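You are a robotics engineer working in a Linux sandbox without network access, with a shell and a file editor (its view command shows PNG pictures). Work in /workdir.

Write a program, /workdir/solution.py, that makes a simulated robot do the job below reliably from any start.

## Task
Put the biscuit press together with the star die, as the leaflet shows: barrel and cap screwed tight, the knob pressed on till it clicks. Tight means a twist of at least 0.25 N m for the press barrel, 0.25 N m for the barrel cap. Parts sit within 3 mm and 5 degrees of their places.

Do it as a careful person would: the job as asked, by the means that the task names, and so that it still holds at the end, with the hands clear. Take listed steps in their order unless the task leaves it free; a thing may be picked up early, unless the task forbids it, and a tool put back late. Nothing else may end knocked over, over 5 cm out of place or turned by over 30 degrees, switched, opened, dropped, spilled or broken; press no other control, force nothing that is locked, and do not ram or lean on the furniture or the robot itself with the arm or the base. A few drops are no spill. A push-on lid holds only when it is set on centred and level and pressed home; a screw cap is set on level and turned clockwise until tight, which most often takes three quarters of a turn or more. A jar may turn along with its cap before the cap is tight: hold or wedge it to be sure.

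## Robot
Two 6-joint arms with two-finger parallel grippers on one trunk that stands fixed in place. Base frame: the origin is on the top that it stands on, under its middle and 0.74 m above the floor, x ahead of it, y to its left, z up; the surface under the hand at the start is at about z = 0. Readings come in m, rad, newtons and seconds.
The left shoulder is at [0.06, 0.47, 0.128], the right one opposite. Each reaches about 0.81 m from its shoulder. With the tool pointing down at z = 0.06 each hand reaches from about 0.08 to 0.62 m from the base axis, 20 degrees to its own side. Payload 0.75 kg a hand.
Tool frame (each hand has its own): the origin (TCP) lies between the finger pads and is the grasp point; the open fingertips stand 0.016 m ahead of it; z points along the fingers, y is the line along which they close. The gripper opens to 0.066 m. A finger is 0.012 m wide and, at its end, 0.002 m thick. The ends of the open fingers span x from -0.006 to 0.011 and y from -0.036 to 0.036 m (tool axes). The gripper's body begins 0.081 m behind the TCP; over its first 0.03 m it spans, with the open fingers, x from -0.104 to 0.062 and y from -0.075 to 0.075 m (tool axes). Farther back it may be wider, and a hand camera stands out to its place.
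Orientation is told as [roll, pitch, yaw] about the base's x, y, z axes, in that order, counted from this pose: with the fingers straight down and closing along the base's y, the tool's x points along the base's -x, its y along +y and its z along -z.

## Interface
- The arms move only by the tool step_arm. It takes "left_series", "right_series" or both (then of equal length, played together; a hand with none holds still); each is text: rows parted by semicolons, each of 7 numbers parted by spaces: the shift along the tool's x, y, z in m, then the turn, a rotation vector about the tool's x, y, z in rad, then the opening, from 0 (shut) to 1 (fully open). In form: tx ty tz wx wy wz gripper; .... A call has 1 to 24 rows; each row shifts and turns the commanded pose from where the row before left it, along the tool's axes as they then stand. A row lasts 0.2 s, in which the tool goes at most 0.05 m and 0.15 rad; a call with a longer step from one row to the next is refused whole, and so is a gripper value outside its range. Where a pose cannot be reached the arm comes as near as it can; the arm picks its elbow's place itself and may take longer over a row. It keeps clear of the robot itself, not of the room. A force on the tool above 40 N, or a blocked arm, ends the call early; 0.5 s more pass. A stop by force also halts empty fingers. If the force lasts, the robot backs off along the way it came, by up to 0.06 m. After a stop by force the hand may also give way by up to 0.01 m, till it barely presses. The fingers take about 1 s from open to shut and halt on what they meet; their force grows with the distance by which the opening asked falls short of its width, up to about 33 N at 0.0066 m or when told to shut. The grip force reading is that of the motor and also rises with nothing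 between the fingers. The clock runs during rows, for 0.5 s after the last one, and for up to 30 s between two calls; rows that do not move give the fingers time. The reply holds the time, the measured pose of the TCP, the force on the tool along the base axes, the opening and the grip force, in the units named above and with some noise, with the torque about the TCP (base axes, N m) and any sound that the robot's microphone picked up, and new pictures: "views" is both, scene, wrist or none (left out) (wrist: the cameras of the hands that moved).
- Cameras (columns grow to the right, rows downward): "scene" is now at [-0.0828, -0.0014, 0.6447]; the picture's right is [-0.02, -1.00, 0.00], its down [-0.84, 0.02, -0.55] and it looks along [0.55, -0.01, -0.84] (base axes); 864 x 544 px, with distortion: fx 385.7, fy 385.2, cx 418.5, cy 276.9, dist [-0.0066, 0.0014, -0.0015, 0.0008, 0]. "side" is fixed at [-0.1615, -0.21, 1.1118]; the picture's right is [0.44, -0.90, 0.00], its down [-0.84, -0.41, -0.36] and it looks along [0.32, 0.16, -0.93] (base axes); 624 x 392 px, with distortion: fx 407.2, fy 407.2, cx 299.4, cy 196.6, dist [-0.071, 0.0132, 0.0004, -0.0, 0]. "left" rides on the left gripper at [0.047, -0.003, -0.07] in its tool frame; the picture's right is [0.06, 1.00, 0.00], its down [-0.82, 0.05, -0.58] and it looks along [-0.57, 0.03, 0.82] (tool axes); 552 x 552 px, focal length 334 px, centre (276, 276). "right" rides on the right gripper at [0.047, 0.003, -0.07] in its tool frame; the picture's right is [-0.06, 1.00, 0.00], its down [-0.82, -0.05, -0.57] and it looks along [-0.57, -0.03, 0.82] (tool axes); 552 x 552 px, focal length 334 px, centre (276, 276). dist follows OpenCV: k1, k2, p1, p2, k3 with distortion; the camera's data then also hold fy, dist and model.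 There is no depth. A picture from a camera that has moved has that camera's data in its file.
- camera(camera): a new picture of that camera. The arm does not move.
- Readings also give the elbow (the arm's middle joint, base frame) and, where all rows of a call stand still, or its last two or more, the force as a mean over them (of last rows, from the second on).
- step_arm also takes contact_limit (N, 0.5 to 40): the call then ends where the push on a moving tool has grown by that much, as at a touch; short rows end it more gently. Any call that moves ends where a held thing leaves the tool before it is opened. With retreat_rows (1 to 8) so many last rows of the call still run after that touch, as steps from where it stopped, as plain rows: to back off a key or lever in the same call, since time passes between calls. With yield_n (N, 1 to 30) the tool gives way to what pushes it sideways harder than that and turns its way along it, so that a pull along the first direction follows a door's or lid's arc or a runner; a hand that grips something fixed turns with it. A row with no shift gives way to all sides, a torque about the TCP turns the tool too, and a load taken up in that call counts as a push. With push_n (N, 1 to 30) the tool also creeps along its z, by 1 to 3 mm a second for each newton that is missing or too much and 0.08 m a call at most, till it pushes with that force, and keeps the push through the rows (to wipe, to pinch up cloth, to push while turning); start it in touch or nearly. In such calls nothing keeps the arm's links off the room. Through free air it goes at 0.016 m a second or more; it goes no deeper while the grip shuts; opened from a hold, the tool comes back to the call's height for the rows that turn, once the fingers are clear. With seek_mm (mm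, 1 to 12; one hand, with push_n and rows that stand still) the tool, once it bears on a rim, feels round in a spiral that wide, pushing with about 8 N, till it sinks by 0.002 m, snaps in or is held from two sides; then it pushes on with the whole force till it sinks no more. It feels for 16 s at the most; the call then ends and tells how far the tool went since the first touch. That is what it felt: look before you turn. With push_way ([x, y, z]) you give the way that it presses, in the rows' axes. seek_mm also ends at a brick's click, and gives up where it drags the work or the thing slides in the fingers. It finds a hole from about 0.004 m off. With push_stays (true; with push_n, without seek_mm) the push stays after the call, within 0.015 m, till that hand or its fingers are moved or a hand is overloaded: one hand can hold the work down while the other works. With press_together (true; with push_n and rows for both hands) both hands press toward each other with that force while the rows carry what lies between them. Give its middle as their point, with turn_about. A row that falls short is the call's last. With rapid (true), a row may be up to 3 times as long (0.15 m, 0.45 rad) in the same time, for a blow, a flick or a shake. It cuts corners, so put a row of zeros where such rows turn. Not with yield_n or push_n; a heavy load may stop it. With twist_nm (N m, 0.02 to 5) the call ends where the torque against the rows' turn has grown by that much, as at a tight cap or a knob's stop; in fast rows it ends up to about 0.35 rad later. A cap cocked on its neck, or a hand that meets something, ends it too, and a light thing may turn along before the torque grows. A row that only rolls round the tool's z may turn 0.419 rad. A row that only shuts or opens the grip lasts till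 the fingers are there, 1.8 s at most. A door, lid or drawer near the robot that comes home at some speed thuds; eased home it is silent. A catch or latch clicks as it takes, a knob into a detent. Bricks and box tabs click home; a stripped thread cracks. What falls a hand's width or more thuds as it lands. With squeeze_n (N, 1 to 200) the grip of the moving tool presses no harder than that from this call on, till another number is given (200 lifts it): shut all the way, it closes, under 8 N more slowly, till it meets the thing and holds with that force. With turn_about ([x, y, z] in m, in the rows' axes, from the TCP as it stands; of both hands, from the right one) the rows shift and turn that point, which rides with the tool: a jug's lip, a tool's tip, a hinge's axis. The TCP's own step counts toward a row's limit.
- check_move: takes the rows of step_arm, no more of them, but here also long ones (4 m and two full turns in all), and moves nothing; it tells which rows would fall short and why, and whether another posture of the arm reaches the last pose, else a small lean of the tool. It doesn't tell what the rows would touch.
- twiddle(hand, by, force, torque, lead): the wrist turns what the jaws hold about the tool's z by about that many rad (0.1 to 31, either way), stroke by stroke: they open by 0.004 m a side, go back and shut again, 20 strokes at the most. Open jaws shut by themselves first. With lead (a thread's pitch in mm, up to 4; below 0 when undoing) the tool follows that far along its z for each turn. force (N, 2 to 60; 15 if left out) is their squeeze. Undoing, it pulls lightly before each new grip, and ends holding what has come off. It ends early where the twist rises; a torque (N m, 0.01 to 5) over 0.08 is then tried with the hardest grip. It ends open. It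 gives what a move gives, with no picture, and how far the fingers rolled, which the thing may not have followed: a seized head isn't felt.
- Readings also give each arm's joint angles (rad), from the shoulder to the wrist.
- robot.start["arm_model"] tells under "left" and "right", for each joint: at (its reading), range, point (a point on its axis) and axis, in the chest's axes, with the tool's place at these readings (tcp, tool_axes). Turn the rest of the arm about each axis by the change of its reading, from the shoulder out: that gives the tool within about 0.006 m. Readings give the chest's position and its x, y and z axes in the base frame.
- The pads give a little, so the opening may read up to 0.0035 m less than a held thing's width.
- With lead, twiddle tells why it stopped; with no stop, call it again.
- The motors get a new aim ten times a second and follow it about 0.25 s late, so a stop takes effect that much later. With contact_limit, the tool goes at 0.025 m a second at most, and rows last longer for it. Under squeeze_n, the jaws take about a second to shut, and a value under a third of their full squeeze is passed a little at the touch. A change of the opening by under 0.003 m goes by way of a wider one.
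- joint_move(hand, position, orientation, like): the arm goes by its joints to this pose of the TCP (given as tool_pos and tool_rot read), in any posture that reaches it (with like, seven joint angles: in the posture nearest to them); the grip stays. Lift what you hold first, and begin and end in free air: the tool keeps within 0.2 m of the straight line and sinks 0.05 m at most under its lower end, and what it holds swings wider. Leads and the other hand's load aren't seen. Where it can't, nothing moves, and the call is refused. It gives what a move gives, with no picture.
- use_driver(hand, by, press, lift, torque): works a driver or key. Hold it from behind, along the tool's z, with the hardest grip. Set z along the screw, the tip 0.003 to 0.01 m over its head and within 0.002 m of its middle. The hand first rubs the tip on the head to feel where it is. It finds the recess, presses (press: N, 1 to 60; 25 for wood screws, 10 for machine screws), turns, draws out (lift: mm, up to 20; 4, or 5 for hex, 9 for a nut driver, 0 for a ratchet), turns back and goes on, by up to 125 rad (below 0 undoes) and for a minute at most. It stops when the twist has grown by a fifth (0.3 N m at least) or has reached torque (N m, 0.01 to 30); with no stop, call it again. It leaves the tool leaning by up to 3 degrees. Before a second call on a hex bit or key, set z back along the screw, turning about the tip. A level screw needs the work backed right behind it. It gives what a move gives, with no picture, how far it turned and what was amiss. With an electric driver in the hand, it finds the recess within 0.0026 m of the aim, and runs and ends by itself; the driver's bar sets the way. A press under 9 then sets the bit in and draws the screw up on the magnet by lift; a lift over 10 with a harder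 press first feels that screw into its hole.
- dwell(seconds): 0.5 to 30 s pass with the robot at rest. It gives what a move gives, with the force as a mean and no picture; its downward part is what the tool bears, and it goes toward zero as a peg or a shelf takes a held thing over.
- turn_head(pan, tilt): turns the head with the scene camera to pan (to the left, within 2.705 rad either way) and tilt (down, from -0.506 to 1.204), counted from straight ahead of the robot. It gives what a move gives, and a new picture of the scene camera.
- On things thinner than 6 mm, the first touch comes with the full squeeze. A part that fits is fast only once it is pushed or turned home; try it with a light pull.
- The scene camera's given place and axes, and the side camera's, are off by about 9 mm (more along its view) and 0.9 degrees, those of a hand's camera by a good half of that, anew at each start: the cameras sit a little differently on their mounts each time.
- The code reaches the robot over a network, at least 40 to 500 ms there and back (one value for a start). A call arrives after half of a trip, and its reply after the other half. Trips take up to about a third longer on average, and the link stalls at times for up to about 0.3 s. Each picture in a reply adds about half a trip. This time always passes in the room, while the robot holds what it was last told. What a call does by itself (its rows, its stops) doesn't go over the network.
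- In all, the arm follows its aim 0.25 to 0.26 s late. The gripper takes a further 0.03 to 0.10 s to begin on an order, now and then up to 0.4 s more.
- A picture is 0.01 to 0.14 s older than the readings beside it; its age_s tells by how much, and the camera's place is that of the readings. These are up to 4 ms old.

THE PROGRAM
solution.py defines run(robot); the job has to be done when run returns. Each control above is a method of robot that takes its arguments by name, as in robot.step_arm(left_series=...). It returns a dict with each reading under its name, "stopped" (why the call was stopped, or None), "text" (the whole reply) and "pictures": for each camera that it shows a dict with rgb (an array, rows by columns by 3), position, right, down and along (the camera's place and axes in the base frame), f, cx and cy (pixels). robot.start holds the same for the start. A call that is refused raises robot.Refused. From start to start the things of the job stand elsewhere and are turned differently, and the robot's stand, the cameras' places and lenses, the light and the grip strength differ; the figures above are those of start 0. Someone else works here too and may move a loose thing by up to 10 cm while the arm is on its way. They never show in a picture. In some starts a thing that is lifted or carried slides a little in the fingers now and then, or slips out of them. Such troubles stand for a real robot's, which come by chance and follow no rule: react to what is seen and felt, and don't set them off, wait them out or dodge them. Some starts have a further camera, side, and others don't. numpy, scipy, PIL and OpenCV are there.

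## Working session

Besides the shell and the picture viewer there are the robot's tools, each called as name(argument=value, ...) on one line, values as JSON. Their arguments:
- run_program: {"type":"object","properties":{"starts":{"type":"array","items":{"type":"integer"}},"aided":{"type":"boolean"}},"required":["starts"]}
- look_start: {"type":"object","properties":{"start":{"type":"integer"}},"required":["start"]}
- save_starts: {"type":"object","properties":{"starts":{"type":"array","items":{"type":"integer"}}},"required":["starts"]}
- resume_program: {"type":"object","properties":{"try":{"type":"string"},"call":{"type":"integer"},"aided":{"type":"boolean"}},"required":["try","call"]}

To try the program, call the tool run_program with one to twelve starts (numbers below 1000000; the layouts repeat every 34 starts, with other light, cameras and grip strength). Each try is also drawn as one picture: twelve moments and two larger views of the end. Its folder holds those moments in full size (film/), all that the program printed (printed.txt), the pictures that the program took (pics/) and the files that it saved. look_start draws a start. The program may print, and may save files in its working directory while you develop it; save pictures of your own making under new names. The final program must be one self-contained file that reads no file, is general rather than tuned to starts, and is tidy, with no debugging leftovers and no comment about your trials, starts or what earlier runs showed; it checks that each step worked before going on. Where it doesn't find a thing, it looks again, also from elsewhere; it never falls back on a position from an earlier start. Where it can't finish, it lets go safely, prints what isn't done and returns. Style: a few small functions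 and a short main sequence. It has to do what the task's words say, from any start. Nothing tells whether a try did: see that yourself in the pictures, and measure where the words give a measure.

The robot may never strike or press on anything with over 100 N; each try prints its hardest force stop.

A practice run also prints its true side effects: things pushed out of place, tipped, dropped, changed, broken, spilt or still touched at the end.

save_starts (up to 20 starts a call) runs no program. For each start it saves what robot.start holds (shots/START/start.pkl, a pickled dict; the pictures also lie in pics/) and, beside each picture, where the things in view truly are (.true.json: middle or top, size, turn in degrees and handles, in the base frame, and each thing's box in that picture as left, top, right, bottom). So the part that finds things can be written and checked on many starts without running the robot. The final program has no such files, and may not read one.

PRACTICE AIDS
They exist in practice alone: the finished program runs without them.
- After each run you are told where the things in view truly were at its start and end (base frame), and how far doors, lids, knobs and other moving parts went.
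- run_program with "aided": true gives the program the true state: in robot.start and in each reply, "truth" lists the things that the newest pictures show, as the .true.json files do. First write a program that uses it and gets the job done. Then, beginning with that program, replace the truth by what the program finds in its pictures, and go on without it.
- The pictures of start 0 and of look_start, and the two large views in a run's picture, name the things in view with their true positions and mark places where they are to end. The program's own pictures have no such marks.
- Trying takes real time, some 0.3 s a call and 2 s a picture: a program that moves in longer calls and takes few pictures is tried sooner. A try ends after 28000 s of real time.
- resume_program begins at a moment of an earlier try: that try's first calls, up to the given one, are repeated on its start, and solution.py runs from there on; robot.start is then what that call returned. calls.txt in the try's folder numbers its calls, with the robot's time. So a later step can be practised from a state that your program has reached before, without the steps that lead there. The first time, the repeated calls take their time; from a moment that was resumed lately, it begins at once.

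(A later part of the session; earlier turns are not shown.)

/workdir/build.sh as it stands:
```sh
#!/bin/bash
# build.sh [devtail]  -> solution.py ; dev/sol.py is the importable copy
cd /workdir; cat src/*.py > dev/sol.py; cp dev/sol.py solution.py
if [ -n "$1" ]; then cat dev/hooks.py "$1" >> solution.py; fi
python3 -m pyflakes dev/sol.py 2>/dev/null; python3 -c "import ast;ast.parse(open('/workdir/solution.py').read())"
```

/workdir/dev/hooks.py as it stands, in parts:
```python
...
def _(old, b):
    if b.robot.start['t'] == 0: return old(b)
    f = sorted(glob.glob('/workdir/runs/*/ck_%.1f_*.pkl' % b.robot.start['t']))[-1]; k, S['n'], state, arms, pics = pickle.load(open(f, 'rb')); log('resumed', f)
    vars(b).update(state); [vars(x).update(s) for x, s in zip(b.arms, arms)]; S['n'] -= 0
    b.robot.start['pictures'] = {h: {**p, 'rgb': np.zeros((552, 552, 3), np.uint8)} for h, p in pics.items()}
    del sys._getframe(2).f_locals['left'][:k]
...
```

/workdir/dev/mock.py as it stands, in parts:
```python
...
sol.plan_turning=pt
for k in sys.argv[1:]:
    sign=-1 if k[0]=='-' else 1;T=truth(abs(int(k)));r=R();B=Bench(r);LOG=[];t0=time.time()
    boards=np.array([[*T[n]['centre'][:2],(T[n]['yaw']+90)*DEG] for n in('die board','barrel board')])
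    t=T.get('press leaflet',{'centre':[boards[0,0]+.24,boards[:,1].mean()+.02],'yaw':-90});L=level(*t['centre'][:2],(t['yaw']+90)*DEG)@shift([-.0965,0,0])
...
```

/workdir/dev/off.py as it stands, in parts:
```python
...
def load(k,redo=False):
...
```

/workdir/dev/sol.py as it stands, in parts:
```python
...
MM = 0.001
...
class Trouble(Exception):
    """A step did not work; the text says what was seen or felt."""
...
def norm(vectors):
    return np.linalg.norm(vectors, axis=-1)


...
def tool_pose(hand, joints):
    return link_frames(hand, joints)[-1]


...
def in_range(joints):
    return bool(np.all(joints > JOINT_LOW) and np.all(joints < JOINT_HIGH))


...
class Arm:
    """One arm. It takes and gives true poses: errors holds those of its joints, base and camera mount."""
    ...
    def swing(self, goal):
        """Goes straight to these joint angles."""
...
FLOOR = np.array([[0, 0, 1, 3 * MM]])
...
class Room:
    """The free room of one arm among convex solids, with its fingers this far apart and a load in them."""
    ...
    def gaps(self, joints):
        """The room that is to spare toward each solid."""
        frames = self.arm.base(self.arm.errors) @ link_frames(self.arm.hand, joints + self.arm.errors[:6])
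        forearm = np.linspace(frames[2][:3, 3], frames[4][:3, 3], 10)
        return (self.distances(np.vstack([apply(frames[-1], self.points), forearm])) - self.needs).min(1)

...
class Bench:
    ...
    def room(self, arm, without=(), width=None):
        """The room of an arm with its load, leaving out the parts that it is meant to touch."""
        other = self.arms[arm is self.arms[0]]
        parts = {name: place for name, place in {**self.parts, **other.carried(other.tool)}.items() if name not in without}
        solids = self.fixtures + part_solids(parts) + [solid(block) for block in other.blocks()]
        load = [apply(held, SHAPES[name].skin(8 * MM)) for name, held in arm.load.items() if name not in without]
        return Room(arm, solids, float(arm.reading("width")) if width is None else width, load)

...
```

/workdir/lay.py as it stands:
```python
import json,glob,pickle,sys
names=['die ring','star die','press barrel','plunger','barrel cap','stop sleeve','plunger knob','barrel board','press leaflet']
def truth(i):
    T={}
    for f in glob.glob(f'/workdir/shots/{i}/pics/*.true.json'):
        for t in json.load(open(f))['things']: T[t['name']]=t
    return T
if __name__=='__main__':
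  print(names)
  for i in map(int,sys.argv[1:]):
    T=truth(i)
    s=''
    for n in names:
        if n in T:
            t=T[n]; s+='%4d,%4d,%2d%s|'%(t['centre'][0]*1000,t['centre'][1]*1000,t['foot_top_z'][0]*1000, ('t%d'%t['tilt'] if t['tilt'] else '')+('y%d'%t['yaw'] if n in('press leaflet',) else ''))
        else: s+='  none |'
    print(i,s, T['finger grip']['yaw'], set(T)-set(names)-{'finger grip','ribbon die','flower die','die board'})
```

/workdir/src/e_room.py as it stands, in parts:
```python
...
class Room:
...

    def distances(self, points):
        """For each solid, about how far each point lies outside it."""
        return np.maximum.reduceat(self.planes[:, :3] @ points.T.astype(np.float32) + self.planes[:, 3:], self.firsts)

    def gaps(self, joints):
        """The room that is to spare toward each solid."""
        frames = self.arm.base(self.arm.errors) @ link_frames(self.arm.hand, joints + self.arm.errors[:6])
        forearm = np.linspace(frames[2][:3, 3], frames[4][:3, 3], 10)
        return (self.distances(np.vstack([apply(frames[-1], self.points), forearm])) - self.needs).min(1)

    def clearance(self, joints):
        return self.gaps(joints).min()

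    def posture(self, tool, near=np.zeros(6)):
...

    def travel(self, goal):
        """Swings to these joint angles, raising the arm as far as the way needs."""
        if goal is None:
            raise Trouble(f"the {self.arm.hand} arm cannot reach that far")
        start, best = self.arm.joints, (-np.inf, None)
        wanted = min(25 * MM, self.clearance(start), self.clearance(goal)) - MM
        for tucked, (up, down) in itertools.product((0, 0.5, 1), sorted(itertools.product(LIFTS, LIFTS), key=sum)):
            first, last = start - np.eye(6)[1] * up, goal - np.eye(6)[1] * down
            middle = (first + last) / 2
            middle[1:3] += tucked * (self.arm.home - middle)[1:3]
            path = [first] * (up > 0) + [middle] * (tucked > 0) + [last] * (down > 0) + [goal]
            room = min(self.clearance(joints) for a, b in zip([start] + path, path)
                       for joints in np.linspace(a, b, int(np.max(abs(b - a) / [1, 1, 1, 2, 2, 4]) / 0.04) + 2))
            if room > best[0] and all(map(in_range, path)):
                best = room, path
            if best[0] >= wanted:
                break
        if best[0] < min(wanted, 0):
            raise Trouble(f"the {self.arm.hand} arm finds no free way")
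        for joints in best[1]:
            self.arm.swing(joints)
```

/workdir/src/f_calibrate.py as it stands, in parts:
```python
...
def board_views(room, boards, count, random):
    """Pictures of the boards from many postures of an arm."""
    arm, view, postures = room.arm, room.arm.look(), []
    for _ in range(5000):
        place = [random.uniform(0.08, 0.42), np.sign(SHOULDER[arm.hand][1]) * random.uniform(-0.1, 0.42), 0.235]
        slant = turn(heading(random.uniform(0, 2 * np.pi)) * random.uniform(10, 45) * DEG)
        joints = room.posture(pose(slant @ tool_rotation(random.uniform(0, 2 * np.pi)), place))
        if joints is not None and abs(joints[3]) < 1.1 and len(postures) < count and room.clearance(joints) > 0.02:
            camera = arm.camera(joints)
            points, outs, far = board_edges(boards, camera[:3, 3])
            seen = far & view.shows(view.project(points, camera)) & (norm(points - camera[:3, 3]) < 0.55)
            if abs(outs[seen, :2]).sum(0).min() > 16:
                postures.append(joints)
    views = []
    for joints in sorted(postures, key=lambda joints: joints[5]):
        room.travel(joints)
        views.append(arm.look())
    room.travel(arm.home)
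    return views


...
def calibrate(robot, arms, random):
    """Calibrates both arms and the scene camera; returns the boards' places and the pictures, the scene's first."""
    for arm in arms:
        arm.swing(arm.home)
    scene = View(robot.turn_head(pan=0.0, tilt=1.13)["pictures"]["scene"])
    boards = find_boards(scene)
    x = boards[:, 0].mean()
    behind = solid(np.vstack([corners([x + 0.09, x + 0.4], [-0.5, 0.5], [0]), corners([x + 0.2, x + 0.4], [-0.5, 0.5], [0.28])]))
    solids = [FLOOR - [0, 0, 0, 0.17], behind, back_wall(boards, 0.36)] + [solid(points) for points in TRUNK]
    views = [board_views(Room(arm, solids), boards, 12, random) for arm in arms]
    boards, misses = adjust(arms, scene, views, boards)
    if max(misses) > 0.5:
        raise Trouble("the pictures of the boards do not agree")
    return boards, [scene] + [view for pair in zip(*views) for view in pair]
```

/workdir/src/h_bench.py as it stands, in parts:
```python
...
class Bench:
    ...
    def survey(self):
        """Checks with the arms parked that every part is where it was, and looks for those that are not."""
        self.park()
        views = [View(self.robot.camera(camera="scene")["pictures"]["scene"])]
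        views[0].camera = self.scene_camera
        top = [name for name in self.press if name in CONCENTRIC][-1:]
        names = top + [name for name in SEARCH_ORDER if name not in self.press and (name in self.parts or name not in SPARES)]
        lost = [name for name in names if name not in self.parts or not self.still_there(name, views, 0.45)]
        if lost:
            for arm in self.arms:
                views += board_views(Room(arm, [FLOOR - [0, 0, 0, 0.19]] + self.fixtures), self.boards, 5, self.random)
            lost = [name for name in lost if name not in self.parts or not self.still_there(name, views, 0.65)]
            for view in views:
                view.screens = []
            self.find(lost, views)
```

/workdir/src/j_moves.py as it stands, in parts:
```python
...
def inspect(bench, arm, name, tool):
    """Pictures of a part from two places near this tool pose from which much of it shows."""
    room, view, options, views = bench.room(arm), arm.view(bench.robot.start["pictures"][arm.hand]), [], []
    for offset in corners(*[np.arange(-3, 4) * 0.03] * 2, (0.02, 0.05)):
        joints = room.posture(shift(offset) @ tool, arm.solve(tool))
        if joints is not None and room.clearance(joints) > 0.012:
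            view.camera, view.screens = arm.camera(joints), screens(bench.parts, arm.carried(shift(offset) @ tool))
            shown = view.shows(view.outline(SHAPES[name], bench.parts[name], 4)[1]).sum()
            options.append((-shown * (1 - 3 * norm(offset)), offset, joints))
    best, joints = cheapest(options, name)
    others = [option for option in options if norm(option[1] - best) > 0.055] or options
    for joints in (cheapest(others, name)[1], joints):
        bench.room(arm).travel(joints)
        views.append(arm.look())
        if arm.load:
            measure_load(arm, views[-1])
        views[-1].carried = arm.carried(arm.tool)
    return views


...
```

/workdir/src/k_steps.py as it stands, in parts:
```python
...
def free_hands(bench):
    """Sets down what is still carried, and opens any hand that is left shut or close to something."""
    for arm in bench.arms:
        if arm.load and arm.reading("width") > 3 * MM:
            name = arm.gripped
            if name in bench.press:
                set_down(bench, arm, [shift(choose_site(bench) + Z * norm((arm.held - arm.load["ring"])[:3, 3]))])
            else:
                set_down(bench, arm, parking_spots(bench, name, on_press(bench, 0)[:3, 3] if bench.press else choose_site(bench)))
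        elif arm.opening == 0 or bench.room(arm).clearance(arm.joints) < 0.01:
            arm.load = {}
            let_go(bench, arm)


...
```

```bash
cd /workdir; python3 - <<'E'
import re
s=open('dev/hooks.py').read()
s=s.replace("""f = sorted(glob.glob('/workdir/runs/*/ck_%.1f_*.pkl' % b.robot.start['t']))[-1];""","""f = glob.glob('/workdir/runs/%s*/ck_*_%s.pkl' % tuple(open('/workdir/dev/resume.txt').read().split()))[-1];""")
open('dev/hooks.py','w').write(s)
s=open('dev/mock.py').read()
s=s.replace("""    boards=np.array(""","""    if 'barrel board' not in T: T['barrel board']={'centre':np.array(T['die board']['centre'])+[0,.405,0],'yaw':T['die board']['yaw']}
    if 'die board' not in T: T['die board']={'centre':np.array(T['barrel board']['centre'])-[0,.405,0],'yaw':T['barrel board']['yaw']}
    boards=np.array(""")
s=s.replace("""for k in sys.argv[1:]:""","""_tr=Room.travel
def tr(room,goal):
    try: _tr(room,goal)
    except Trouble:
        if goal is not None: print('\\n  start',room.arm.joints,room.gaps(room.arm.joints).min(),'goal',goal,room.gaps(goal).min(),room.gaps(goal).argmin(),len(B.fixtures));pickle.dump((room.planes,room.firsts,room.points,room.needs,room.arm.hand,room.arm.joints,goal),open('/workdir/dev/trv.pkl','wb'))
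        raise
Room.travel=tr
for k in sys.argv[1:]:""")
open('dev/mock.py','w').write(s)
E
echo "033 156" > dev/resume.txt; ./build.sh dev/none.py; (python3 dev/mock.py 2 13 > dev/m1.txt 2>&1 &) ; python3 dev/mock.py 14 15 19 2>&1 | grep -v Mishap; cat dev/m1.txt | grep -v Mishap
```

```text
14 site [260.   0.   0.] 
  start [-1.3   0.31  2.49 -0.28 -1.1   0.09] 0.010065152883529663 goal [ 0.   -0.43  1.76  0.    1.81  0.  ] 0.1364068832397461 5 16

  start [-1.3   0.31  2.49 -0.28 -1.1   0.09] 0.010065152883529663 goal [ 0.   -0.43  1.76  0.    1.81  0.  ] 0.1364068832397461 5 16

  start [-1.3   0.31  2.49 -0.28 -1.1   0.09] 0.010065152883529663 goal [ 0.   -0.43  1.76  0.    1.81  0.  ] 0.1364068832397461 5 16

  start [-1.3   0.31  2.49 -0.28 -1.1   0.09] 0.010065152883529663 goal [ 0.   -0.43  1.76  0.    1.81  0.  ] 0.1364068832397461 5 16

  start [-1.3   0.31  2.49 -0.28 -1.1   0.09] 0.010065152883529663 goal [ 0.   -0.43  1.76  0.    1.81  0.  ] 0.1364068832397461 5 16
FAILED screw the cap tight the left arm finds no free way
ring:l t0 c39 | die:r t0 c16 | barrel:l t55 c30 | TURN r | plunger:l t-30 c98 | grip:r t-15 c7 | cap:l t-15 c22 | TURN r calls 501 pics 56 cpu 203
15 site [200.   0.   0.] 
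  start [-1.54  0.29  2.52 -0.54 -1.15  0.17] 0.010065093278884888 goal [ 0.   -0.43  1.76  0.    1.81  0.  ] 0.1364068832397461 5 16

  start [-1.54  0.29  2.52 -0.54 -1.15  0.17] 0.010065093278884888 goal [ 0.   -0.43  1.76  0.    1.81  0.  ] 0.1364068832397461 5 16

  start [-1.54  0.29  2.52 -0.54 -1.15  0.17] 0.010065093278884888 goal [ 0.   -0.43  1.76  0.    1.81  0.  ] 0.1364068832397461 5 16

  start [-1.54  0.29  2.52 -0.54 -1.15  0.17] 0.010065093278884888 goal [ 0.   -0.43  1.76  0.    1.81  0.  ] 0.1364068832397461 5 16

  start [-1.54  0.29  2.52 -0.54 -1.15  0.17] 0.010065093278884888 goal [ 0.   -0.43  1.76  0.    1.81  0.  ] 0.1364068832397461 5 16
FAILED screw the cap tight the left arm finds no free way
cap:l t0 c56 | ring:l t0 c33 | die:r t0 c16 | barrel:l t0 c79 | TURN l | plunger:l t15 c89 | grip:r t0 c7 | cap:l t0 c44 | TURN r calls 563 pics 62 cpu 183
19 site [170.   0.   0.] 
  start [-1.53  0.27  2.57 -0.39 -1.16  0.11] 0.008403665959835053 goal [ 0.   -0.43  1.76  0.    1.81  0.  ] 0.1364068832397461 5 16

  start [-1.53  0.27  2.57 -0.39 -1.16  0.11] 0.008403665959835053 goal [ 0.   -0.43  1.76  0.    1.81  0.  ] 0.1364068832397461 5 16

  start [-1.53  0.27  2.57 -0.39 -1.16  0.11] 0.008403665959835053 goal [ 0.   -0.43  1.76  0.    1.81  0.  ] 0.1364068832397461 5 16

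  start [-1.53  0.27  2.57 -0.39 -1.16  0.11] 0.008403665959835053 goal [ 0.   -0.43  1.76  0.    1.81  0.  ] 0.1364068832397461 5 16

  start [-1.53  0.27  2.57 -0.39 -1.16  0.11] 0.008403665959835053 goal [ 0.   -0.43  1.76  0.    1.81  0.  ] 0.1364068832397461 5 16
FAILED screw the cap tight the left arm finds no free way
ring:l t0 c43 | die:r t0 c16 | barrel:l t0 c79 | TURN l | plunger:l t-70 c28 | grip:r t0 c7 | cap:l t-15 c5 | TURN r | TURN r | TURN r | TURN r | TURN r calls 766 pics 68 cpu 59
2 site [160.   0.   0.] 
  start [ 1.58  0.27  2.58  0.43 -1.16 -0.12] 0.008402943253517151 goal [ 0.   -0.43  1.76  0.    1.81  0.  ] 0.1364068832397461 7 16

  start [ 1.58  0.27  2.58  0.43 -1.16 -0.12] 0.008402943253517151 goal [ 0.   -0.43  1.76  0.    1.81  0.  ] 0.1364068832397461 7 16

  start [ 1.58  0.27  2.58  0.43 -1.16 -0.12] 0.008402943253517151 goal [ 0.   -0.43  1.76  0.    1.81  0.  ] 0.1364068832397461 7 16

  start [ 1.58  0.27  2.58  0.43 -1.16 -0.12] 0.008402943253517151 goal [ 0.   -0.43  1.76  0.    1.81  0.  ] 0.1364068832397461 7 16

  start [ 1.58  0.27  2.58  0.43 -1.16 -0.12] 0.008402943253517151 goal [ 0.   -0.43  1.76  0.    1.81  0.  ] 0.1364068832397461 7 16
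FAILED screw the cap tight the right arm finds no free way
plunger:l t0 c104 | ring:r t0 c39 | die:r t0 c16 | barrel:l t0 c66 | TURN r | plunger:l t15 c113 | grip:r t0 c7 | cap:l t-15 c5 | TURN l | TURN l | TURN l | TURN l | TURN l calls 817 pics 74 cpu 254
13 site [230. -10.   0.] 
  start [ 1.54  0.31  2.49  0.68 -1.15 -0.22] 0.014457374453544617 goal [ 0.   -0.43  1.76  0.    1.81  0.  ] 0.1364068832397461 7 16

  start [ 1.54  0.31  2.49  0.68 -1.15 -0.22] 0.014457374453544617 goal [ 0.   -0.43  1.76  0.    1.81  0.  ] 0.1364068832397461 7 16

  start [ 1.54  0.31  2.49  0.68 -1.15 -0.22] 0.014457374453544617 goal [ 0.   -0.43  1.76  0.    1.81  0.  ] 0.1364068832397461 7 16

  start [ 1.54  0.31  2.49  0.68 -1.15 -0.22] 0.014457374453544617 goal [ 0.   -0.43  1.76  0.    1.81  0.  ] 0.1364068832397461 7 16

  start [ 1.54  0.31  2.49  0.68 -1.15 -0.22] 0.014457374453544617 goal [ 0.   -0.43  1.76  0.    1.81  0.  ] 0.1364068832397461 7 16
FAILED screw the cap tight the right arm finds no free way
ring:r t0 c47 | die:r t0 c16 | barrel:l t0 c67 | TURN r | plunger:r t15 c98 | grip:r t0 c8 | cap:l t-15 c34 | TURN l calls 513 pics 56 cpu 136
```

```bash
cd /workdir; sed -i 's/^LIFTS = .*/LIFTS = [0, 0.12, 0.25, 0.45, 0.8]/' src/e_room.py; ./build.sh dev/none.py; export OMP_NUM_THREADS=1 OPENBLAS_NUM_THREADS=1; (python3 dev/mock.py 2 11 13 14 15 19 20 21 22 23 -13 -16 -19 > dev/m1.txt 2>&1 &) ; (python3 dev/mock.py 24 25 26 27 28 29 30 31 32 33 -23 -14 -25 -28 -29 -32 > dev/m2.txt 2>&1 &) ; sleep 560; cat dev/m1.txt dev/m2.txt
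```

```text
2 site [160.   0.   0.] 
  start [ 1.58  0.27  2.58  0.43 -1.16 -0.12] 0.008402943253517151 goal [ 0.   -0.43  1.76  0.    1.81  0.  ] 0.1364068832397461 7 16
Mishap: the right arm finds no free way.

  start [ 1.58  0.27  2.58  0.43 -1.16 -0.12] 0.008402943253517151 goal [ 0.   -0.43  1.76  0.    1.81  0.  ] 0.1364068832397461 7 16
Mishap: the right arm finds no free way.

  start [ 1.58  0.27  2.58  0.43 -1.16 -0.12] 0.008402943253517151 goal [ 0.   -0.43  1.76  0.    1.81  0.  ] 0.1364068832397461 7 16
Mishap: the right arm finds no free way.

  start [ 1.58  0.27  2.58  0.43 -1.16 -0.12] 0.008402943253517151 goal [ 0.   -0.43  1.76  0.    1.81  0.  ] 0.1364068832397461 7 16
Mishap: the right arm finds no free way.

  start [ 1.58  0.27  2.58  0.43 -1.16 -0.12] 0.008402943253517151 goal [ 0.   -0.43  1.76  0.    1.81  0.  ] 0.1364068832397461 7 16
Mishap: the right arm finds no free way.
FAILED screw the cap tight the right arm finds no free way
plunger:l t0 c104 | ring:r t0 c39 | die:r t0 c16 | barrel:l t0 c66 | TURN r | plunger:l t15 c113 | grip:r t0 c7 | cap:l t-15 c5 | TURN l | TURN l | TURN l | TURN l | TURN l calls 817 pics 74 cpu 53
11 site [260.   0.   0.] 
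  start [ 1.42  0.33  2.44  0.57 -1.11 -0.2 ] 0.014457597970962525 goal [ 0.   -0.43  1.76  0.    1.81  0.  ] 0.1364068832397461 7 16
Mishap: the right arm finds no free way.

  start [ 1.42  0.33  2.44  0.57 -1.11 -0.2 ] 0.014457597970962525 goal [ 0.   -0.43  1.76  0.    1.81  0.  ] 0.1364068832397461 7 16
Mishap: the right arm finds no free way.

  start [ 1.42  0.33  2.44  0.57 -1.11 -0.2 ] 0.014457597970962525 goal [ 0.   -0.43  1.76  0.    1.81  0.  ] 0.1364068832397461 7 16
Mishap: the right arm finds no free way.

  start [ 1.42  0.33  2.44  0.57 -1.11 -0.2 ] 0.014457597970962525 goal [ 0.   -0.43  1.76  0.    1.81  0.  ] 0.1364068832397461 7 16
Mishap: the right arm finds no free way.

  start [ 1.42  0.33  2.44  0.57 -1.11 -0.2 ] 0.014457597970962525 goal [ 0.   -0.43  1.76  0.    1.81  0.  ] 0.1364068832397461 7 16
Mishap: the right arm finds no free way.
FAILED screw the cap tight the right arm finds no free way
barrel:r t0 c62 | ring:r t0 c40 | die:r t0 c16 | barrel:r t0 c63 | TURN r | plunger:l t-30 c120 | grip:r t-15 c7 | cap:l t15 c11 | TURN l calls 555 pics 62 cpu 55
13 site [230. -10.   0.] 
  start [ 1.54  0.31  2.49  0.68 -1.15 -0.22] 0.014457374453544617 goal [ 0.   -0.43  1.76  0.    1.81  0.  ] 0.1364068832397461 7 16
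Mishap: the right arm finds no free way.

  start [ 1.54  0.31  2.49  0.68 -1.15 -0.22] 0.014457374453544617 goal [ 0.   -0.43  1.76  0.    1.81  0.  ] 0.1364068832397461 7 16
Mishap: the right arm finds no free way.

  start [ 1.54  0.31  2.49  0.68 -1.15 -0.22] 0.014457374453544617 goal [ 0.   -0.43  1.76  0.    1.81  0.  ] 0.1364068832397461 7 16
Mishap: the right arm finds no free way.

  start [ 1.54  0.31  2.49  0.68 -1.15 -0.22] 0.014457374453544617 goal [ 0.   -0.43  1.76  0.    1.81  0.  ] 0.1364068832397461 7 16
Mishap: the right arm finds no free way.

  start [ 1.54  0.31  2.49  0.68 -1.15 -0.22] 0.014457374453544617 goal [ 0.   -0.43  1.76  0.    1.81  0.  ] 0.1364068832397461 7 16
Mishap: the right arm finds no free way.
FAILED screw the cap tight the right arm finds no free way
ring:r t0 c47 | die:r t0 c16 | barrel:l t0 c67 | TURN r | plunger:r t15 c98 | grip:r t0 c8 | cap:l t-15 c34 | TURN l calls 513 pics 56 cpu 45
14 site [260.   0.   0.] 
  start [-1.3   0.31  2.49 -0.28 -1.1   0.09] 0.010065152883529663 goal [ 0.   -0.43  1.76  0.    1.81  0.  ] 0.1364068832397461 5 16
Mishap: the left arm finds no free way.

  start [-1.3   0.31  2.49 -0.28 -1.1   0.09] 0.010065152883529663 goal [ 0.   -0.43  1.76  0.    1.81  0.  ] 0.1364068832397461 5 16
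Mishap: the left arm finds no free way.

  start [-1.3   0.31  2.49 -0.28 -1.1   0.09] 0.010065152883529663 goal [ 0.   -0.43  1.76  0.    1.81  0.  ] 0.1364068832397461 5 16
Mishap: the left arm finds no free way.

  start [-1.3   0.31  2.49 -0.28 -1.1   0.09] 0.010065152883529663 goal [ 0.   -0.43  1.76  0.    1.81  0.  ] 0.1364068832397461 5 16
Mishap: the left arm finds no free way.

  start [-1.3   0.31  2.49 -0.28 -1.1   0.09] 0.010065152883529663 goal [ 0.   -0.43  1.76  0.    1.81  0.  ] 0.1364068832397461 5 16
Mishap: the left arm finds no free way.
FAILED screw the cap tight the left arm finds no free way
ring:l t0 c39 | die:r t0 c16 | barrel:l t55 c30 | TURN r | plunger:l t-30 c98 | grip:r t-15 c7 | cap:l t-15 c22 | TURN r calls 502 pics 56 cpu 47
15 site [200.   0.   0.] 
  start [-1.54  0.29  2.52 -0.54 -1.15  0.17] 0.010065093278884888 goal [ 0.   -0.43  1.76  0.    1.81  0.  ] 0.1364068832397461 5 16
Mishap: the left arm finds no free way.

  start [-1.54  0.29  2.52 -0.54 -1.15  0.17] 0.010065093278884888 goal [ 0.   -0.43  1.76  0.    1.81  0.  ] 0.1364068832397461 5 16
Mishap: the left arm finds no free way.

  start [-1.54  0.29  2.52 -0.54 -1.15  0.17] 0.010065093278884888 goal [ 0.   -0.43  1.76  0.    1.81  0.  ] 0.1364068832397461 5 16
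Mishap: the left arm finds no free way.

  start [-1.54  0.29  2.52 -0.54 -1.15  0.17] 0.010065093278884888 goal [ 0.   -0.43  1.76  0.    1.81  0.  ] 0.1364068832397461 5 16
Mishap: the left arm finds no free way.

  start [-1.54  0.29  2.52 -0.54 -1.15  0.17] 0.010065093278884888 goal [ 0.   -0.43  1.76  0.    1.81  0.  ] 0.1364068832397461 5 16
Mishap: the left arm finds no free way.
FAILED screw the cap tight the left arm finds no free way
cap:l t0 c56 | ring:l t0 c33 | die:r t0 c16 | barrel:l t0 c79 | TURN l | plunger:l t15 c89 | grip:r t0 c7 | cap:l t0 c44 | TURN r calls 563 pics 62 cpu 53
19 site [170.   0.   0.] 
  start [-1.53  0.27  2.57 -0.39 -1.16  0.11] 0.008403665959835053 goal [ 0.   -0.43  1.76  0.    1.81  0.  ] 0.1364068832397461 5 16
Mishap: the left arm finds no free way.

  start [-1.53  0.27  2.57 -0.39 -1.16  0.11] 0.008403665959835053 goal [ 0.   -0.43  1.76  0.    1.81  0.  ] 0.1364068832397461 5 16
Mishap: the left arm finds no free way.

  start [-1.53  0.27  2.57 -0.39 -1.16  0.11] 0.008403665959835053 goal [ 0.   -0.43  1.76  0.    1.81  0.  ] 0.1364068832397461 5 16
Mishap: the left arm finds no free way.

  start [-1.53  0.27  2.57 -0.39 -1.16  0.11] 0.008403665959835053 goal [ 0.   -0.43  1.76  0.    1.81  0.  ] 0.1364068832397461 5 16
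Mishap: the left arm finds no free way.

  start [-1.53  0.27  2.57 -0.39 -1.16  0.11] 0.008403665959835053 goal [ 0.   -0.43  1.76  0.    1.81  0.  ] 0.1364068832397461 5 16
Mishap: the left arm finds no free way.
FAILED screw the cap tight the left arm finds no free way
ring:l t0 c43 | die:r t0 c16 | barrel:l t0 c79 | TURN l | plunger:l t-70 c28 | grip:r t0 c7 | cap:l t-15 c5 | TURN r | TURN r | TURN r | TURN r | TURN r calls 767 pics 68 cpu 81
20 site [220. -10.   0.] barrel:l t0 c74 | ring:r t0 c41 | die:r t0 c16 | barrel:l t0 c78 | TURN r | plunger:r t15 c75 | grip:r t0 c7 | cap:l t-15 c33 | TURN l | sleeve:r t-15 c18 | knob:l t15 c19 calls 701 pics 80 cpu 42
21 site [140. -20.   0.] barrel:l t15 c43 | ring:r t0 c35 | die:r t0 c16 | barrel:l t0 c70 | TURN l | plunger:l t15 c111 | grip:r t0 c8 | cap:r t0 c17 | TURN l | sleeve:r t-15 c6 | knob:l t-15 c21 calls 696 pics 80 cpu 32
22 site [120. -20.   0.] ring:l t0 c18 | die:r t0 c16 | barrel:l t0 c67 | TURN l | plunger:l t15 c122 | grip:r t0 c7 | cap:l t0 c25 | TURN r | sleeve:r t0 c13 | knob:r t15 c30 calls 644 pics 74 cpu 27
23 site [130. -30.   0.] ring:l t0 c39 | die:r t0 c16 | barrel:l t0 c54 | TURN r | plunger:l t-70 c28 | grip:r t0 c7 | cap:l t15 c12 | TURN r | sleeve:r t-15 c27 | knob:l t15 c19 calls 644 pics 74 cpu 36
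-13 site [230. -10.   0.] 
  start [ 1.54  0.31  2.49  0.68 -1.15 -0.22] 0.014457523465156556 goal [ 0.   -0.43  1.76  0.    1.81  0.  ] 0.1364068832397461 7 16
Mishap: the right arm finds no free way.

  start [ 1.54  0.31  2.49  0.68 -1.15 -0.22] 0.014457523465156556 goal [ 0.   -0.43  1.76  0.    1.81  0.  ] 0.1364068832397461 7 16
Mishap: the right arm finds no free way.

  start [ 1.54  0.31  2.49  0.68 -1.15 -0.22] 0.014457523465156556 goal [ 0.   -0.43  1.76  0.    1.81  0.  ] 0.1364068832397461 7 16
Mishap: the right arm finds no free way.

  start [ 1.54  0.31  2.49  0.68 -1.15 -0.22] 0.014457523465156556 goal [ 0.   -0.43  1.76  0.    1.81  0.  ] 0.1364068832397461 7 16
Mishap: the right arm finds no free way.

  start [ 1.54  0.31  2.49  0.68 -1.15 -0.22] 0.014457523465156556 goal [ 0.   -0.43  1.76  0.    1.81  0.  ] 0.1364068832397461 7 16
Mishap: the right arm finds no free way.
FAILED screw the cap tight the right arm finds no free way
ring:r t0 c47 | die:r t0 c16 | barrel:l t0 c67 | TURN r | plunger:r t15 c98 | grip:r t0 c8 | cap:l t-15 c34 | TURN l calls 513 pics 56 cpu 45
24 site [160.   0.   0.] ring:r t0 c47 | die:r t0 c16 | barrel:l t0 c72 | TURN r | plunger:l t15 c115 | grip:r t0 c7 | cap:r t0 c32 | TURN r | sleeve:r t0 c21 | knob:l t0 c21 calls 646 pics 74 cpu 32
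25 site [170.   0.   0.] Mishap: there is no room to handle the barrel.
ring:l t0 c55 | die:r t0 c16 | knob:l t0 c13 | barrel:l t-55 c15 | TURN l | plunger:l t15 c121 | grip:r t0 c7 | cap:l t15 c6 | TURN r | sleeve:r t0 c47 | knob:l t15 c50 calls 695 pics 80 cpu 30
26 site [250.   0.   0.] ring:l t0 c17 | die:r t0 c16 | barrel:l t0 c50 | TURN r | plunger:l t-30 c75 | grip:r t0 c7 | cap:l t-15 c9 | TURN l | sleeve:r t-15 c15 | knob:l t15 c19 calls 650 pics 74 cpu 38
27 site [140.   0.   0.] ring:r t0 c20 | die:r t0 c16 | barrel:r t0 c67 | TURN l | plunger:l t15 c115 | grip:r t0 c7 | cap:l t0 c10 | TURN r | sleeve:r t0 c37 | knob:r t-15 c15 calls 655 pics 74 cpu 32
28 site [140.  20.   0.] ring:r t0 c5 | die:r t0 c13 | barrel:l t70 c43 | TURN r | plunger:r t15 c98 | grip:r t0 c7 | cap:l t0 c25 | TURN l | sleeve:r t-15 c12 | knob:l t0 c44 calls 645 pics 74 cpu 26
29 site [130.   0.   0.] ring:r t0 c18 | die:r t0 c16 | barrel:r t55 c23 | TURN r | plunger:l t15 c98 | grip:r t0 c7 | cap:l t-15 c9 | TURN r | sleeve:r t-15 c23 | knob:l t0 c34 calls 637 pics 74 cpu 25
30 site [140. -30.   0.] plunger:l t15 c102 | ring:r t0 c30 | die:r t0 c16 | barrel:r t0 c71 | TURN r | plunger:l t-30 c114 | grip:r t0 c8 | cap:l t-15 c34 | TURN r | sleeve:r t0 c33 | knob:l t15 c19 calls 690 pics 80 cpu 32
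31 no truth flower die
31 site [130.  20.   0.] ring:l t0 c16 | die:r t0 c16 | barrel:r t0 c64 | TURN l | plunger:l t15 c115 | grip:r t0 c7 | cap:l t-15 c10 | TURN r | sleeve:r t-15 c27 | knob:l t-15 c20 calls 652 pics 74 cpu 27
32 site [130.  20.   0.] ring:r t0 c19 | die:r t0 c16 | barrel:r t85 c2 | TURN l | plunger:l t15 c96 | grip:r t0 c7 | cap:l t0 c39 | TURN l | sleeve:r t-15 c11 | knob:l t0 c21 calls 655 pics 74 cpu 40
33 site [160.   0.   0.] plunger:l t15 c107 | ring:r t0 c14 | die:r t0 c16 | barrel:l t0 c54 | TURN l | plunger:l t15 c121 | grip:r t0 c7 | cap:l t0 c14 | TURN r | sleeve:l t0 c28 | knob:l t0 c51 calls 708 pics 80 cpu 51
-23 site [130. -30.   0.] ring:l t0 c39 | die:r t0 c16 | barrel:l t0 c54 | TURN r | plunger:l t-45 c115 | grip:r t0 c7 | cap:l t15 c12 | TURN r | sleeve:r t-15 c27 | knob:l t15 c19 calls 645 pics 74 cpu 36
-14 site [260.   0.   0.] 
  start [-1.3   0.31  2.49 -0.28 -1.1   0.09] 0.010065152883529663 goal [ 0.   -0.43  1.76  0.    1.81  0.  ] 0.1364068832397461 5 16
Mishap: the left arm finds no free way.

  start [-1.3   0.31  2.49 -0.28 -1.1   0.09] 0.010065152883529663 goal [ 0.   -0.43  1.76  0.    1.81  0.  ] 0.1364068832397461 5 16
Mishap: the left arm finds no free way.

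  start [-1.3   0.31  2.49 -0.28 -1.1   0.09] 0.010065152883529663 goal [ 0.   -0.43  1.76  0.    1.81  0.  ] 0.1364068832397461 5 16
Mishap: the left arm finds no free way.

  start [-1.3   0.31  2.49 -0.28 -1.1   0.09] 0.010065152883529663 goal [ 0.   -0.43  1.76  0.    1.81  0.  ] 0.1364068832397461 5 16
Mishap: the left arm finds no free way.

  start [-1.3   0.31  2.49 -0.28 -1.1   0.09] 0.010065152883529663 goal [ 0.   -0.43  1.76  0.    1.81  0.  ] 0.1364068832397461 5 16
Mishap: the left arm finds no free way.
FAILED screw the cap tight the left arm finds no free way
ring:l t0 c39 | die:r t0 c16 | barrel:l t55 c45 | TURN r | plunger:l t-30 c98 | grip:r t-15 c7 | cap:l t-15 c22 | TURN r calls 500 pics 56 cpu 45
-25 site [170.   0.   0.] ring:l t0 c55 | die:r t0 c16 | barrel:l t-30 c11 | TURN l | plunger:l t15 c121 | grip:r t0 c7 | cap:l t15 c6 | TURN r | sleeve:r t0 c47 | knob:l t15 c44 calls 642 pics 74 cpu 26
-28 site [140.  20.   0.] ring:r t0 c4 | die:r t0 c13 | barrel:l t70 c27 | TURN r | plunger:r t15 c98 | grip:r t0 c7 | cap:l t0 c25 | TURN l | sleeve:r t-15 c12 | knob:l t0 c44 calls 645 pics 74 cpu 27
-29 site [130.   0.   0.] ring:r t0 c18 | die:r t0 c16 | barrel:l t-55 c30 | TURN r | plunger:l t15 c98 | grip:r t0 c7 | cap:l t-15 c9 | TURN r | sleeve:r t-15 c23 | knob:l t0 c34 calls 633 pics 74 cpu 26
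-32 site [130.  20.   0.] ring:r t0 c19 | die:r t0 c16 | barrel:r t70 c1 | TURN l | plunger:l t15 c96 | grip:r t0 c7 | cap:l t0 c39 | TURN l | sleeve:r t-15 c11 | knob:l t0 c21 calls 653 pics 74 cpu 36
```

```bash
cd /workdir; export OMP_NUM_THREADS=1 OPENBLAS_NUM_THREADS=1; cat > dev/t6.py <<'E'
import sys,pickle;sys.path.insert(0,'/workdir/dev')
from sol import *
np.set_printoptions(precision=3,suppress=True,linewidth=200)
planes,firsts,points,needs,hand,start,goal=pickle.load(open('/workdir/dev/trv.pkl','rb'))
arm=Arm(None,hand,{});r=Room(arm,[FLOOR]);r.planes,r.firsts,r.points,r.needs=planes,firsts,points,needs
print(len(firsts))
for u in np.arange(0,.85,.05):
    q=start-np.eye(6)[1]*u;g=r.gaps(q);print(round(u,2),tool_pose(hand,q)[:3,3],g.min(),g.argmin())
E
python3 dev/t6.py
```

```text
34
0.0 [0.144 0.062 0.086] 0.008402496218681336 25
0.05 [0.144 0.06  0.107] -0.00048045011609792717 25
0.1 [0.144 0.06  0.127] 4.3362021446227954e-05 25
0.15 [0.144 0.06  0.148] 0.012276559710502625 25
0.2 [0.144 0.062 0.169] 0.016620471715927124 30
0.25 [0.144 0.064 0.189] 0.010265737414360047 30
0.3 [0.144 0.068 0.209] 0.0036638524532318115 30
0.35 [0.144 0.072 0.23 ] 0.0001486536264419555 30
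0.4 [0.144 0.078 0.249] -0.0030571374893188477 27
0.45 [0.143 0.085 0.269] -0.003920168042182922 27
0.5 [0.143 0.092 0.288] 0.003696560502052307 27
0.55 [0.143 0.101 0.307] 0.01837480591237545 27
0.6 [0.142 0.11  0.326] 0.030912890672683716 27
0.65 [0.142 0.12  0.343] 0.04492542856931686 27
0.7 [0.142 0.131 0.361] 0.05651162528991699 27
0.75 [0.141 0.143 0.378] 0.06313653081655503 30
0.8 [0.141 0.156 0.394] 0.07022651076316834 30
```

```bash
cd /workdir; export OMP_NUM_THREADS=1 OPENBLAS_NUM_THREADS=1; python3 - <<'E'
s=open('src/e_room.py').read()
i=s.index("    def travel(self, goal):")
s=s[:i]+'''    def route(self, start, goal, margin):
        """Postures that lead from start to goal and keep this clearance, except close to those two; or None."""
        ends, random = [(end, self.clearance(end) - MM) for end in (start, goal)], np.random.default_rng(0)

        def free(a, b):
            return in_range(b) and all(
                self.clearance(joints) > min(margin, *(room + 0.03 * max(norm(joints - end) - 0.15, 0) for end, room in ends))
                for joints in np.linspace(a, b, int(np.max(abs(b - a) / [1, 1, 1, 2, 2, 4]) / 0.04) + 2))

        if free(start, goal):
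            return [goal]
        trees = [[start]], [[goal]]
        steps = [*np.outer([-0.12, -0.25, -0.45], np.eye(6)[1]), *random.normal([0, -0.15, 0, 0, 0, 0], 0.2, (150, 6))]
        for (count, step), side in itertools.product(enumerate(steps), (0, 1)):
            branch = trees[side][0 if count < 40 else random.integers(len(trees[side]))]
            if free(branch[-1], branch[-1] + step):
                trees[side].append(branch + [branch[-1] + step])
                for other in trees[1 - side][:4] + trees[1 - side][4:][-3:]:
                    out, back = (other, trees[side][-1]) if side else (trees[side][-1], other)
                    if free(out[-1], back[-1]):
                        return out[1:] + back[::-1]
        return None

    def travel(self, goal):
        """Swings to these joint angles, going round what is in the way."""
        for margin in (15 * MM, 5 * MM, -5 * MM) if goal is not None else ():
            path = self.route(self.arm.joints, goal, margin)
            if path:
                for joints in path:
                    self.arm.swing(joints)
                return
        raise Trouble(f"the {self.arm.hand} arm finds no free way")
'''
s=s.replace("LIFTS = [0, 0.12, 0.25, 0.45, 0.8]\n","SAG = 12 * MM\n")
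s=s.replace('''    def distances(self, points):
        """For each solid, about how far each point lies outside it."""
        return np.maximum.reduceat(self.planes[:, :3] @ points.T.astype(np.float32) + self.planes[:, 3:], self.firsts)

    def gaps(self, joints):''','''    def distances(self, points, sag=0.0):
        """For each solid, about how far each point lies outside it, if it may sink by sag."""
        offsets = self.planes[:, 3:] - sag * np.maximum(self.planes[:, 2:3], 0)
        return np.maximum.reduceat(self.planes[:, :3] @ points.T.astype(np.float32) + offsets, self.firsts)

    def gaps(self, joints, sag=0.0):''')
s=s.replace("forearm])) - self.needs).min(1)","forearm]), sag) - self.needs).min(1)")
s=s.replace('''        return self.gaps(joints).min()
''','''        """The room that is to spare in a quick move, in which the arm sags."""
        return self.gaps(joints, SAG).min()
''')
open('src/e_room.py','w').write(s)
s=open('src/j_moves.py').read()
s=s.replace("room.clearance(joints) > 0.012","room.clearance(joints) > 0.01")
open('src/j_moves.py','w').write(s)
s=open('src/k_steps.py').read()
s=s.replace("bench.room(arm).clearance(arm.joints) < 0.01","bench.room(arm).gaps(arm.joints).min() < 0.01")
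open('src/k_steps.py','w').write(s)
s=open('src/f_calibrate.py').read()
s=s.replace("FLOOR - [0, 0, 0, 0.17]","FLOOR - [0, 0, 0, 0.165]").replace("room.clearance(joints) > 0.02","room.clearance(joints) > 0.015")
open('src/f_calibrate.py','w').write(s)
s=open('src/h_bench.py').read()
s=s.replace("FLOOR - [0, 0, 0, 0.19]","FLOOR - [0, 0, 0, 0.18]")
open('src/h_bench.py','w').write(s)
s=open('dev/mock.py').read()
s=s.replace("Room.travel=tr","""Room.travel=tr
_rt=Room.route
def rt(room,a,b,m):
    p=_rt(room,a,b,m)
    if p and (m<.01 or len(p)>3): LOG.append('[m%d n%d %s]'%(m*1e3,len(p),sys._getframe(3).f_code.co_name))
    return p
Room.route=rt""")
open('dev/mock.py','w').write(s)
E
./build.sh dev/none.py;  (python3 dev/mock.py 2 11 13 0 1 3  > dev/m1.txt 2>&1 &) ; python3 dev/mock.py 14 15 19 28 32 25 > dev/m2.txt 2>&1; sleep 20; cat dev/m1.txt dev/m2.txt | cut -c1-420
```

```text
2 site [160.   0.   0.] plunger:l t0 c104 | ring:r t0 c39 | die:r t0 c16 | barrel:l t0 c66 | TURN r | plunger:l t15 c113 | grip:r t0 c7 | cap:l t-15 c5 | TURN l | [m15 n9 tighten_cap] | sleeve:r t0 c25 | knob:l t15 c11 calls 709 pics 80 cpu 34
11 site [260.   0.   0.] barrel:r t0 c62 | ring:r t0 c40 | die:r t0 c16 | barrel:r t0 c63 | TURN r | plunger:l t-30 c120 | grip:r t-15 c7 | cap:l t15 c11 | TURN l | sleeve:r t-15 c58 | knob:r t-15 c29 calls 695 pics 80 cpu 32
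13 site [230. -10.   0.] ring:r t0 c47 | die:r t0 c16 | barrel:l t0 c67 | TURN r | plunger:r t15 c98 | grip:r t0 c8 | cap:l t-15 c34 | TURN l | [m15 n7 tighten_cap] | sleeve:r t70 c8 | knob:l t45 c8 calls 657 pics 74 cpu 27
0 no truth flower die
0 site [220.   0.   0.] ring:r t0 c30 | die:r t0 c16 | barrel:l t15 c70 | TURN r | plunger:l t15 c96 | grip:r t0 c7 | cap:l t-15 c9 | TURN r | sleeve:r t-15 c28 | knob:l t15 c13 calls 647 pics 74 cpu 27
1 site [140. -20.   0.] ring:r t0 c24 | die:r t0 c13 | barrel:l t0 c68 | TURN r | plunger:r t15 c115 | grip:r t0 c8 | cap:l t0 c29 | TURN r | sleeve:r t0 c9 | knob:r t15 c35 calls 641 pics 74 cpu 27
3 site [160.   0.   0.] ring:l t0 c28 | die:r t0 c16 | barrel:l t0 c30 | TURN l | plunger:l t15 c96 | grip:r t0 c7 | cap:r t0 c14 | TURN l | sleeve:r t0 c15 | knob:r t15 c10 calls 657 pics 74 cpu 28
14 site [260.   0.   0.] ring:l t0 c39 | die:r t0 c16 | barrel:l t55 c30 | TURN r | plunger:l t-30 c98 | grip:r t-15 c7 | cap:l t-15 c22 | TURN r | sleeve:r t85 c9 | knob:l t15 c27 calls 635 pics 74 cpu 26
15 site [200.   0.   0.] cap:l t0 c56 | ring:l t0 c33 | die:r t0 c16 | barrel:l t0 c79 | TURN l | plunger:l t15 c89 | grip:r t0 c7 | cap:l t0 c44 | TURN r | [m15 n8 tighten_cap] | sleeve:r t0 c10 | knob:r t15 c33 calls 700 pics 80 cpu 32
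19 site [170.   0.   0.] ring:l t0 c43 | die:r t0 c16 | barrel:l t0 c79 | TURN l | plunger:l t-70 c28 | grip:r t0 c7 | cap:l t-15 c5 | TURN r | sleeve:r t-15 c12 | knob:l t15 c31 calls 643 pics 74 cpu 27
28 site [140.  20.   0.] ring:r t0 c5 | die:r t0 c13 | barrel:l t70 c43 | TURN r | plunger:r t15 c98 | grip:r t0 c7 | cap:l t0 c25 | TURN l | sleeve:r t-15 c12 | knob:l t0 c44 calls 649 pics 74 cpu 25
32 site [130.  20.   0.] ring:r t0 c19 | die:r t0 c16 | barrel:r t85 c2 | TURN l | plunger:l t15 c96 | grip:r t0 c7 | cap:l t0 c39 | TURN l | sleeve:r t-15 c11 | knob:l t0 c21 calls 655 pics 74 cpu 26
25 site [170.   0.   0.] Mishap: there is no room to handle the barrel.
ring:l t0 c55 | die:r t0 c16 | knob:l t0 c13 | barrel:l t-55 c15 | TURN l | plunger:l t15 c121 | grip:r t0 c7 | cap:l t15 c6 | TURN r | sleeve:r t0 c47 | knob:l t15 c50 calls 694 pics 80 cpu 29
```

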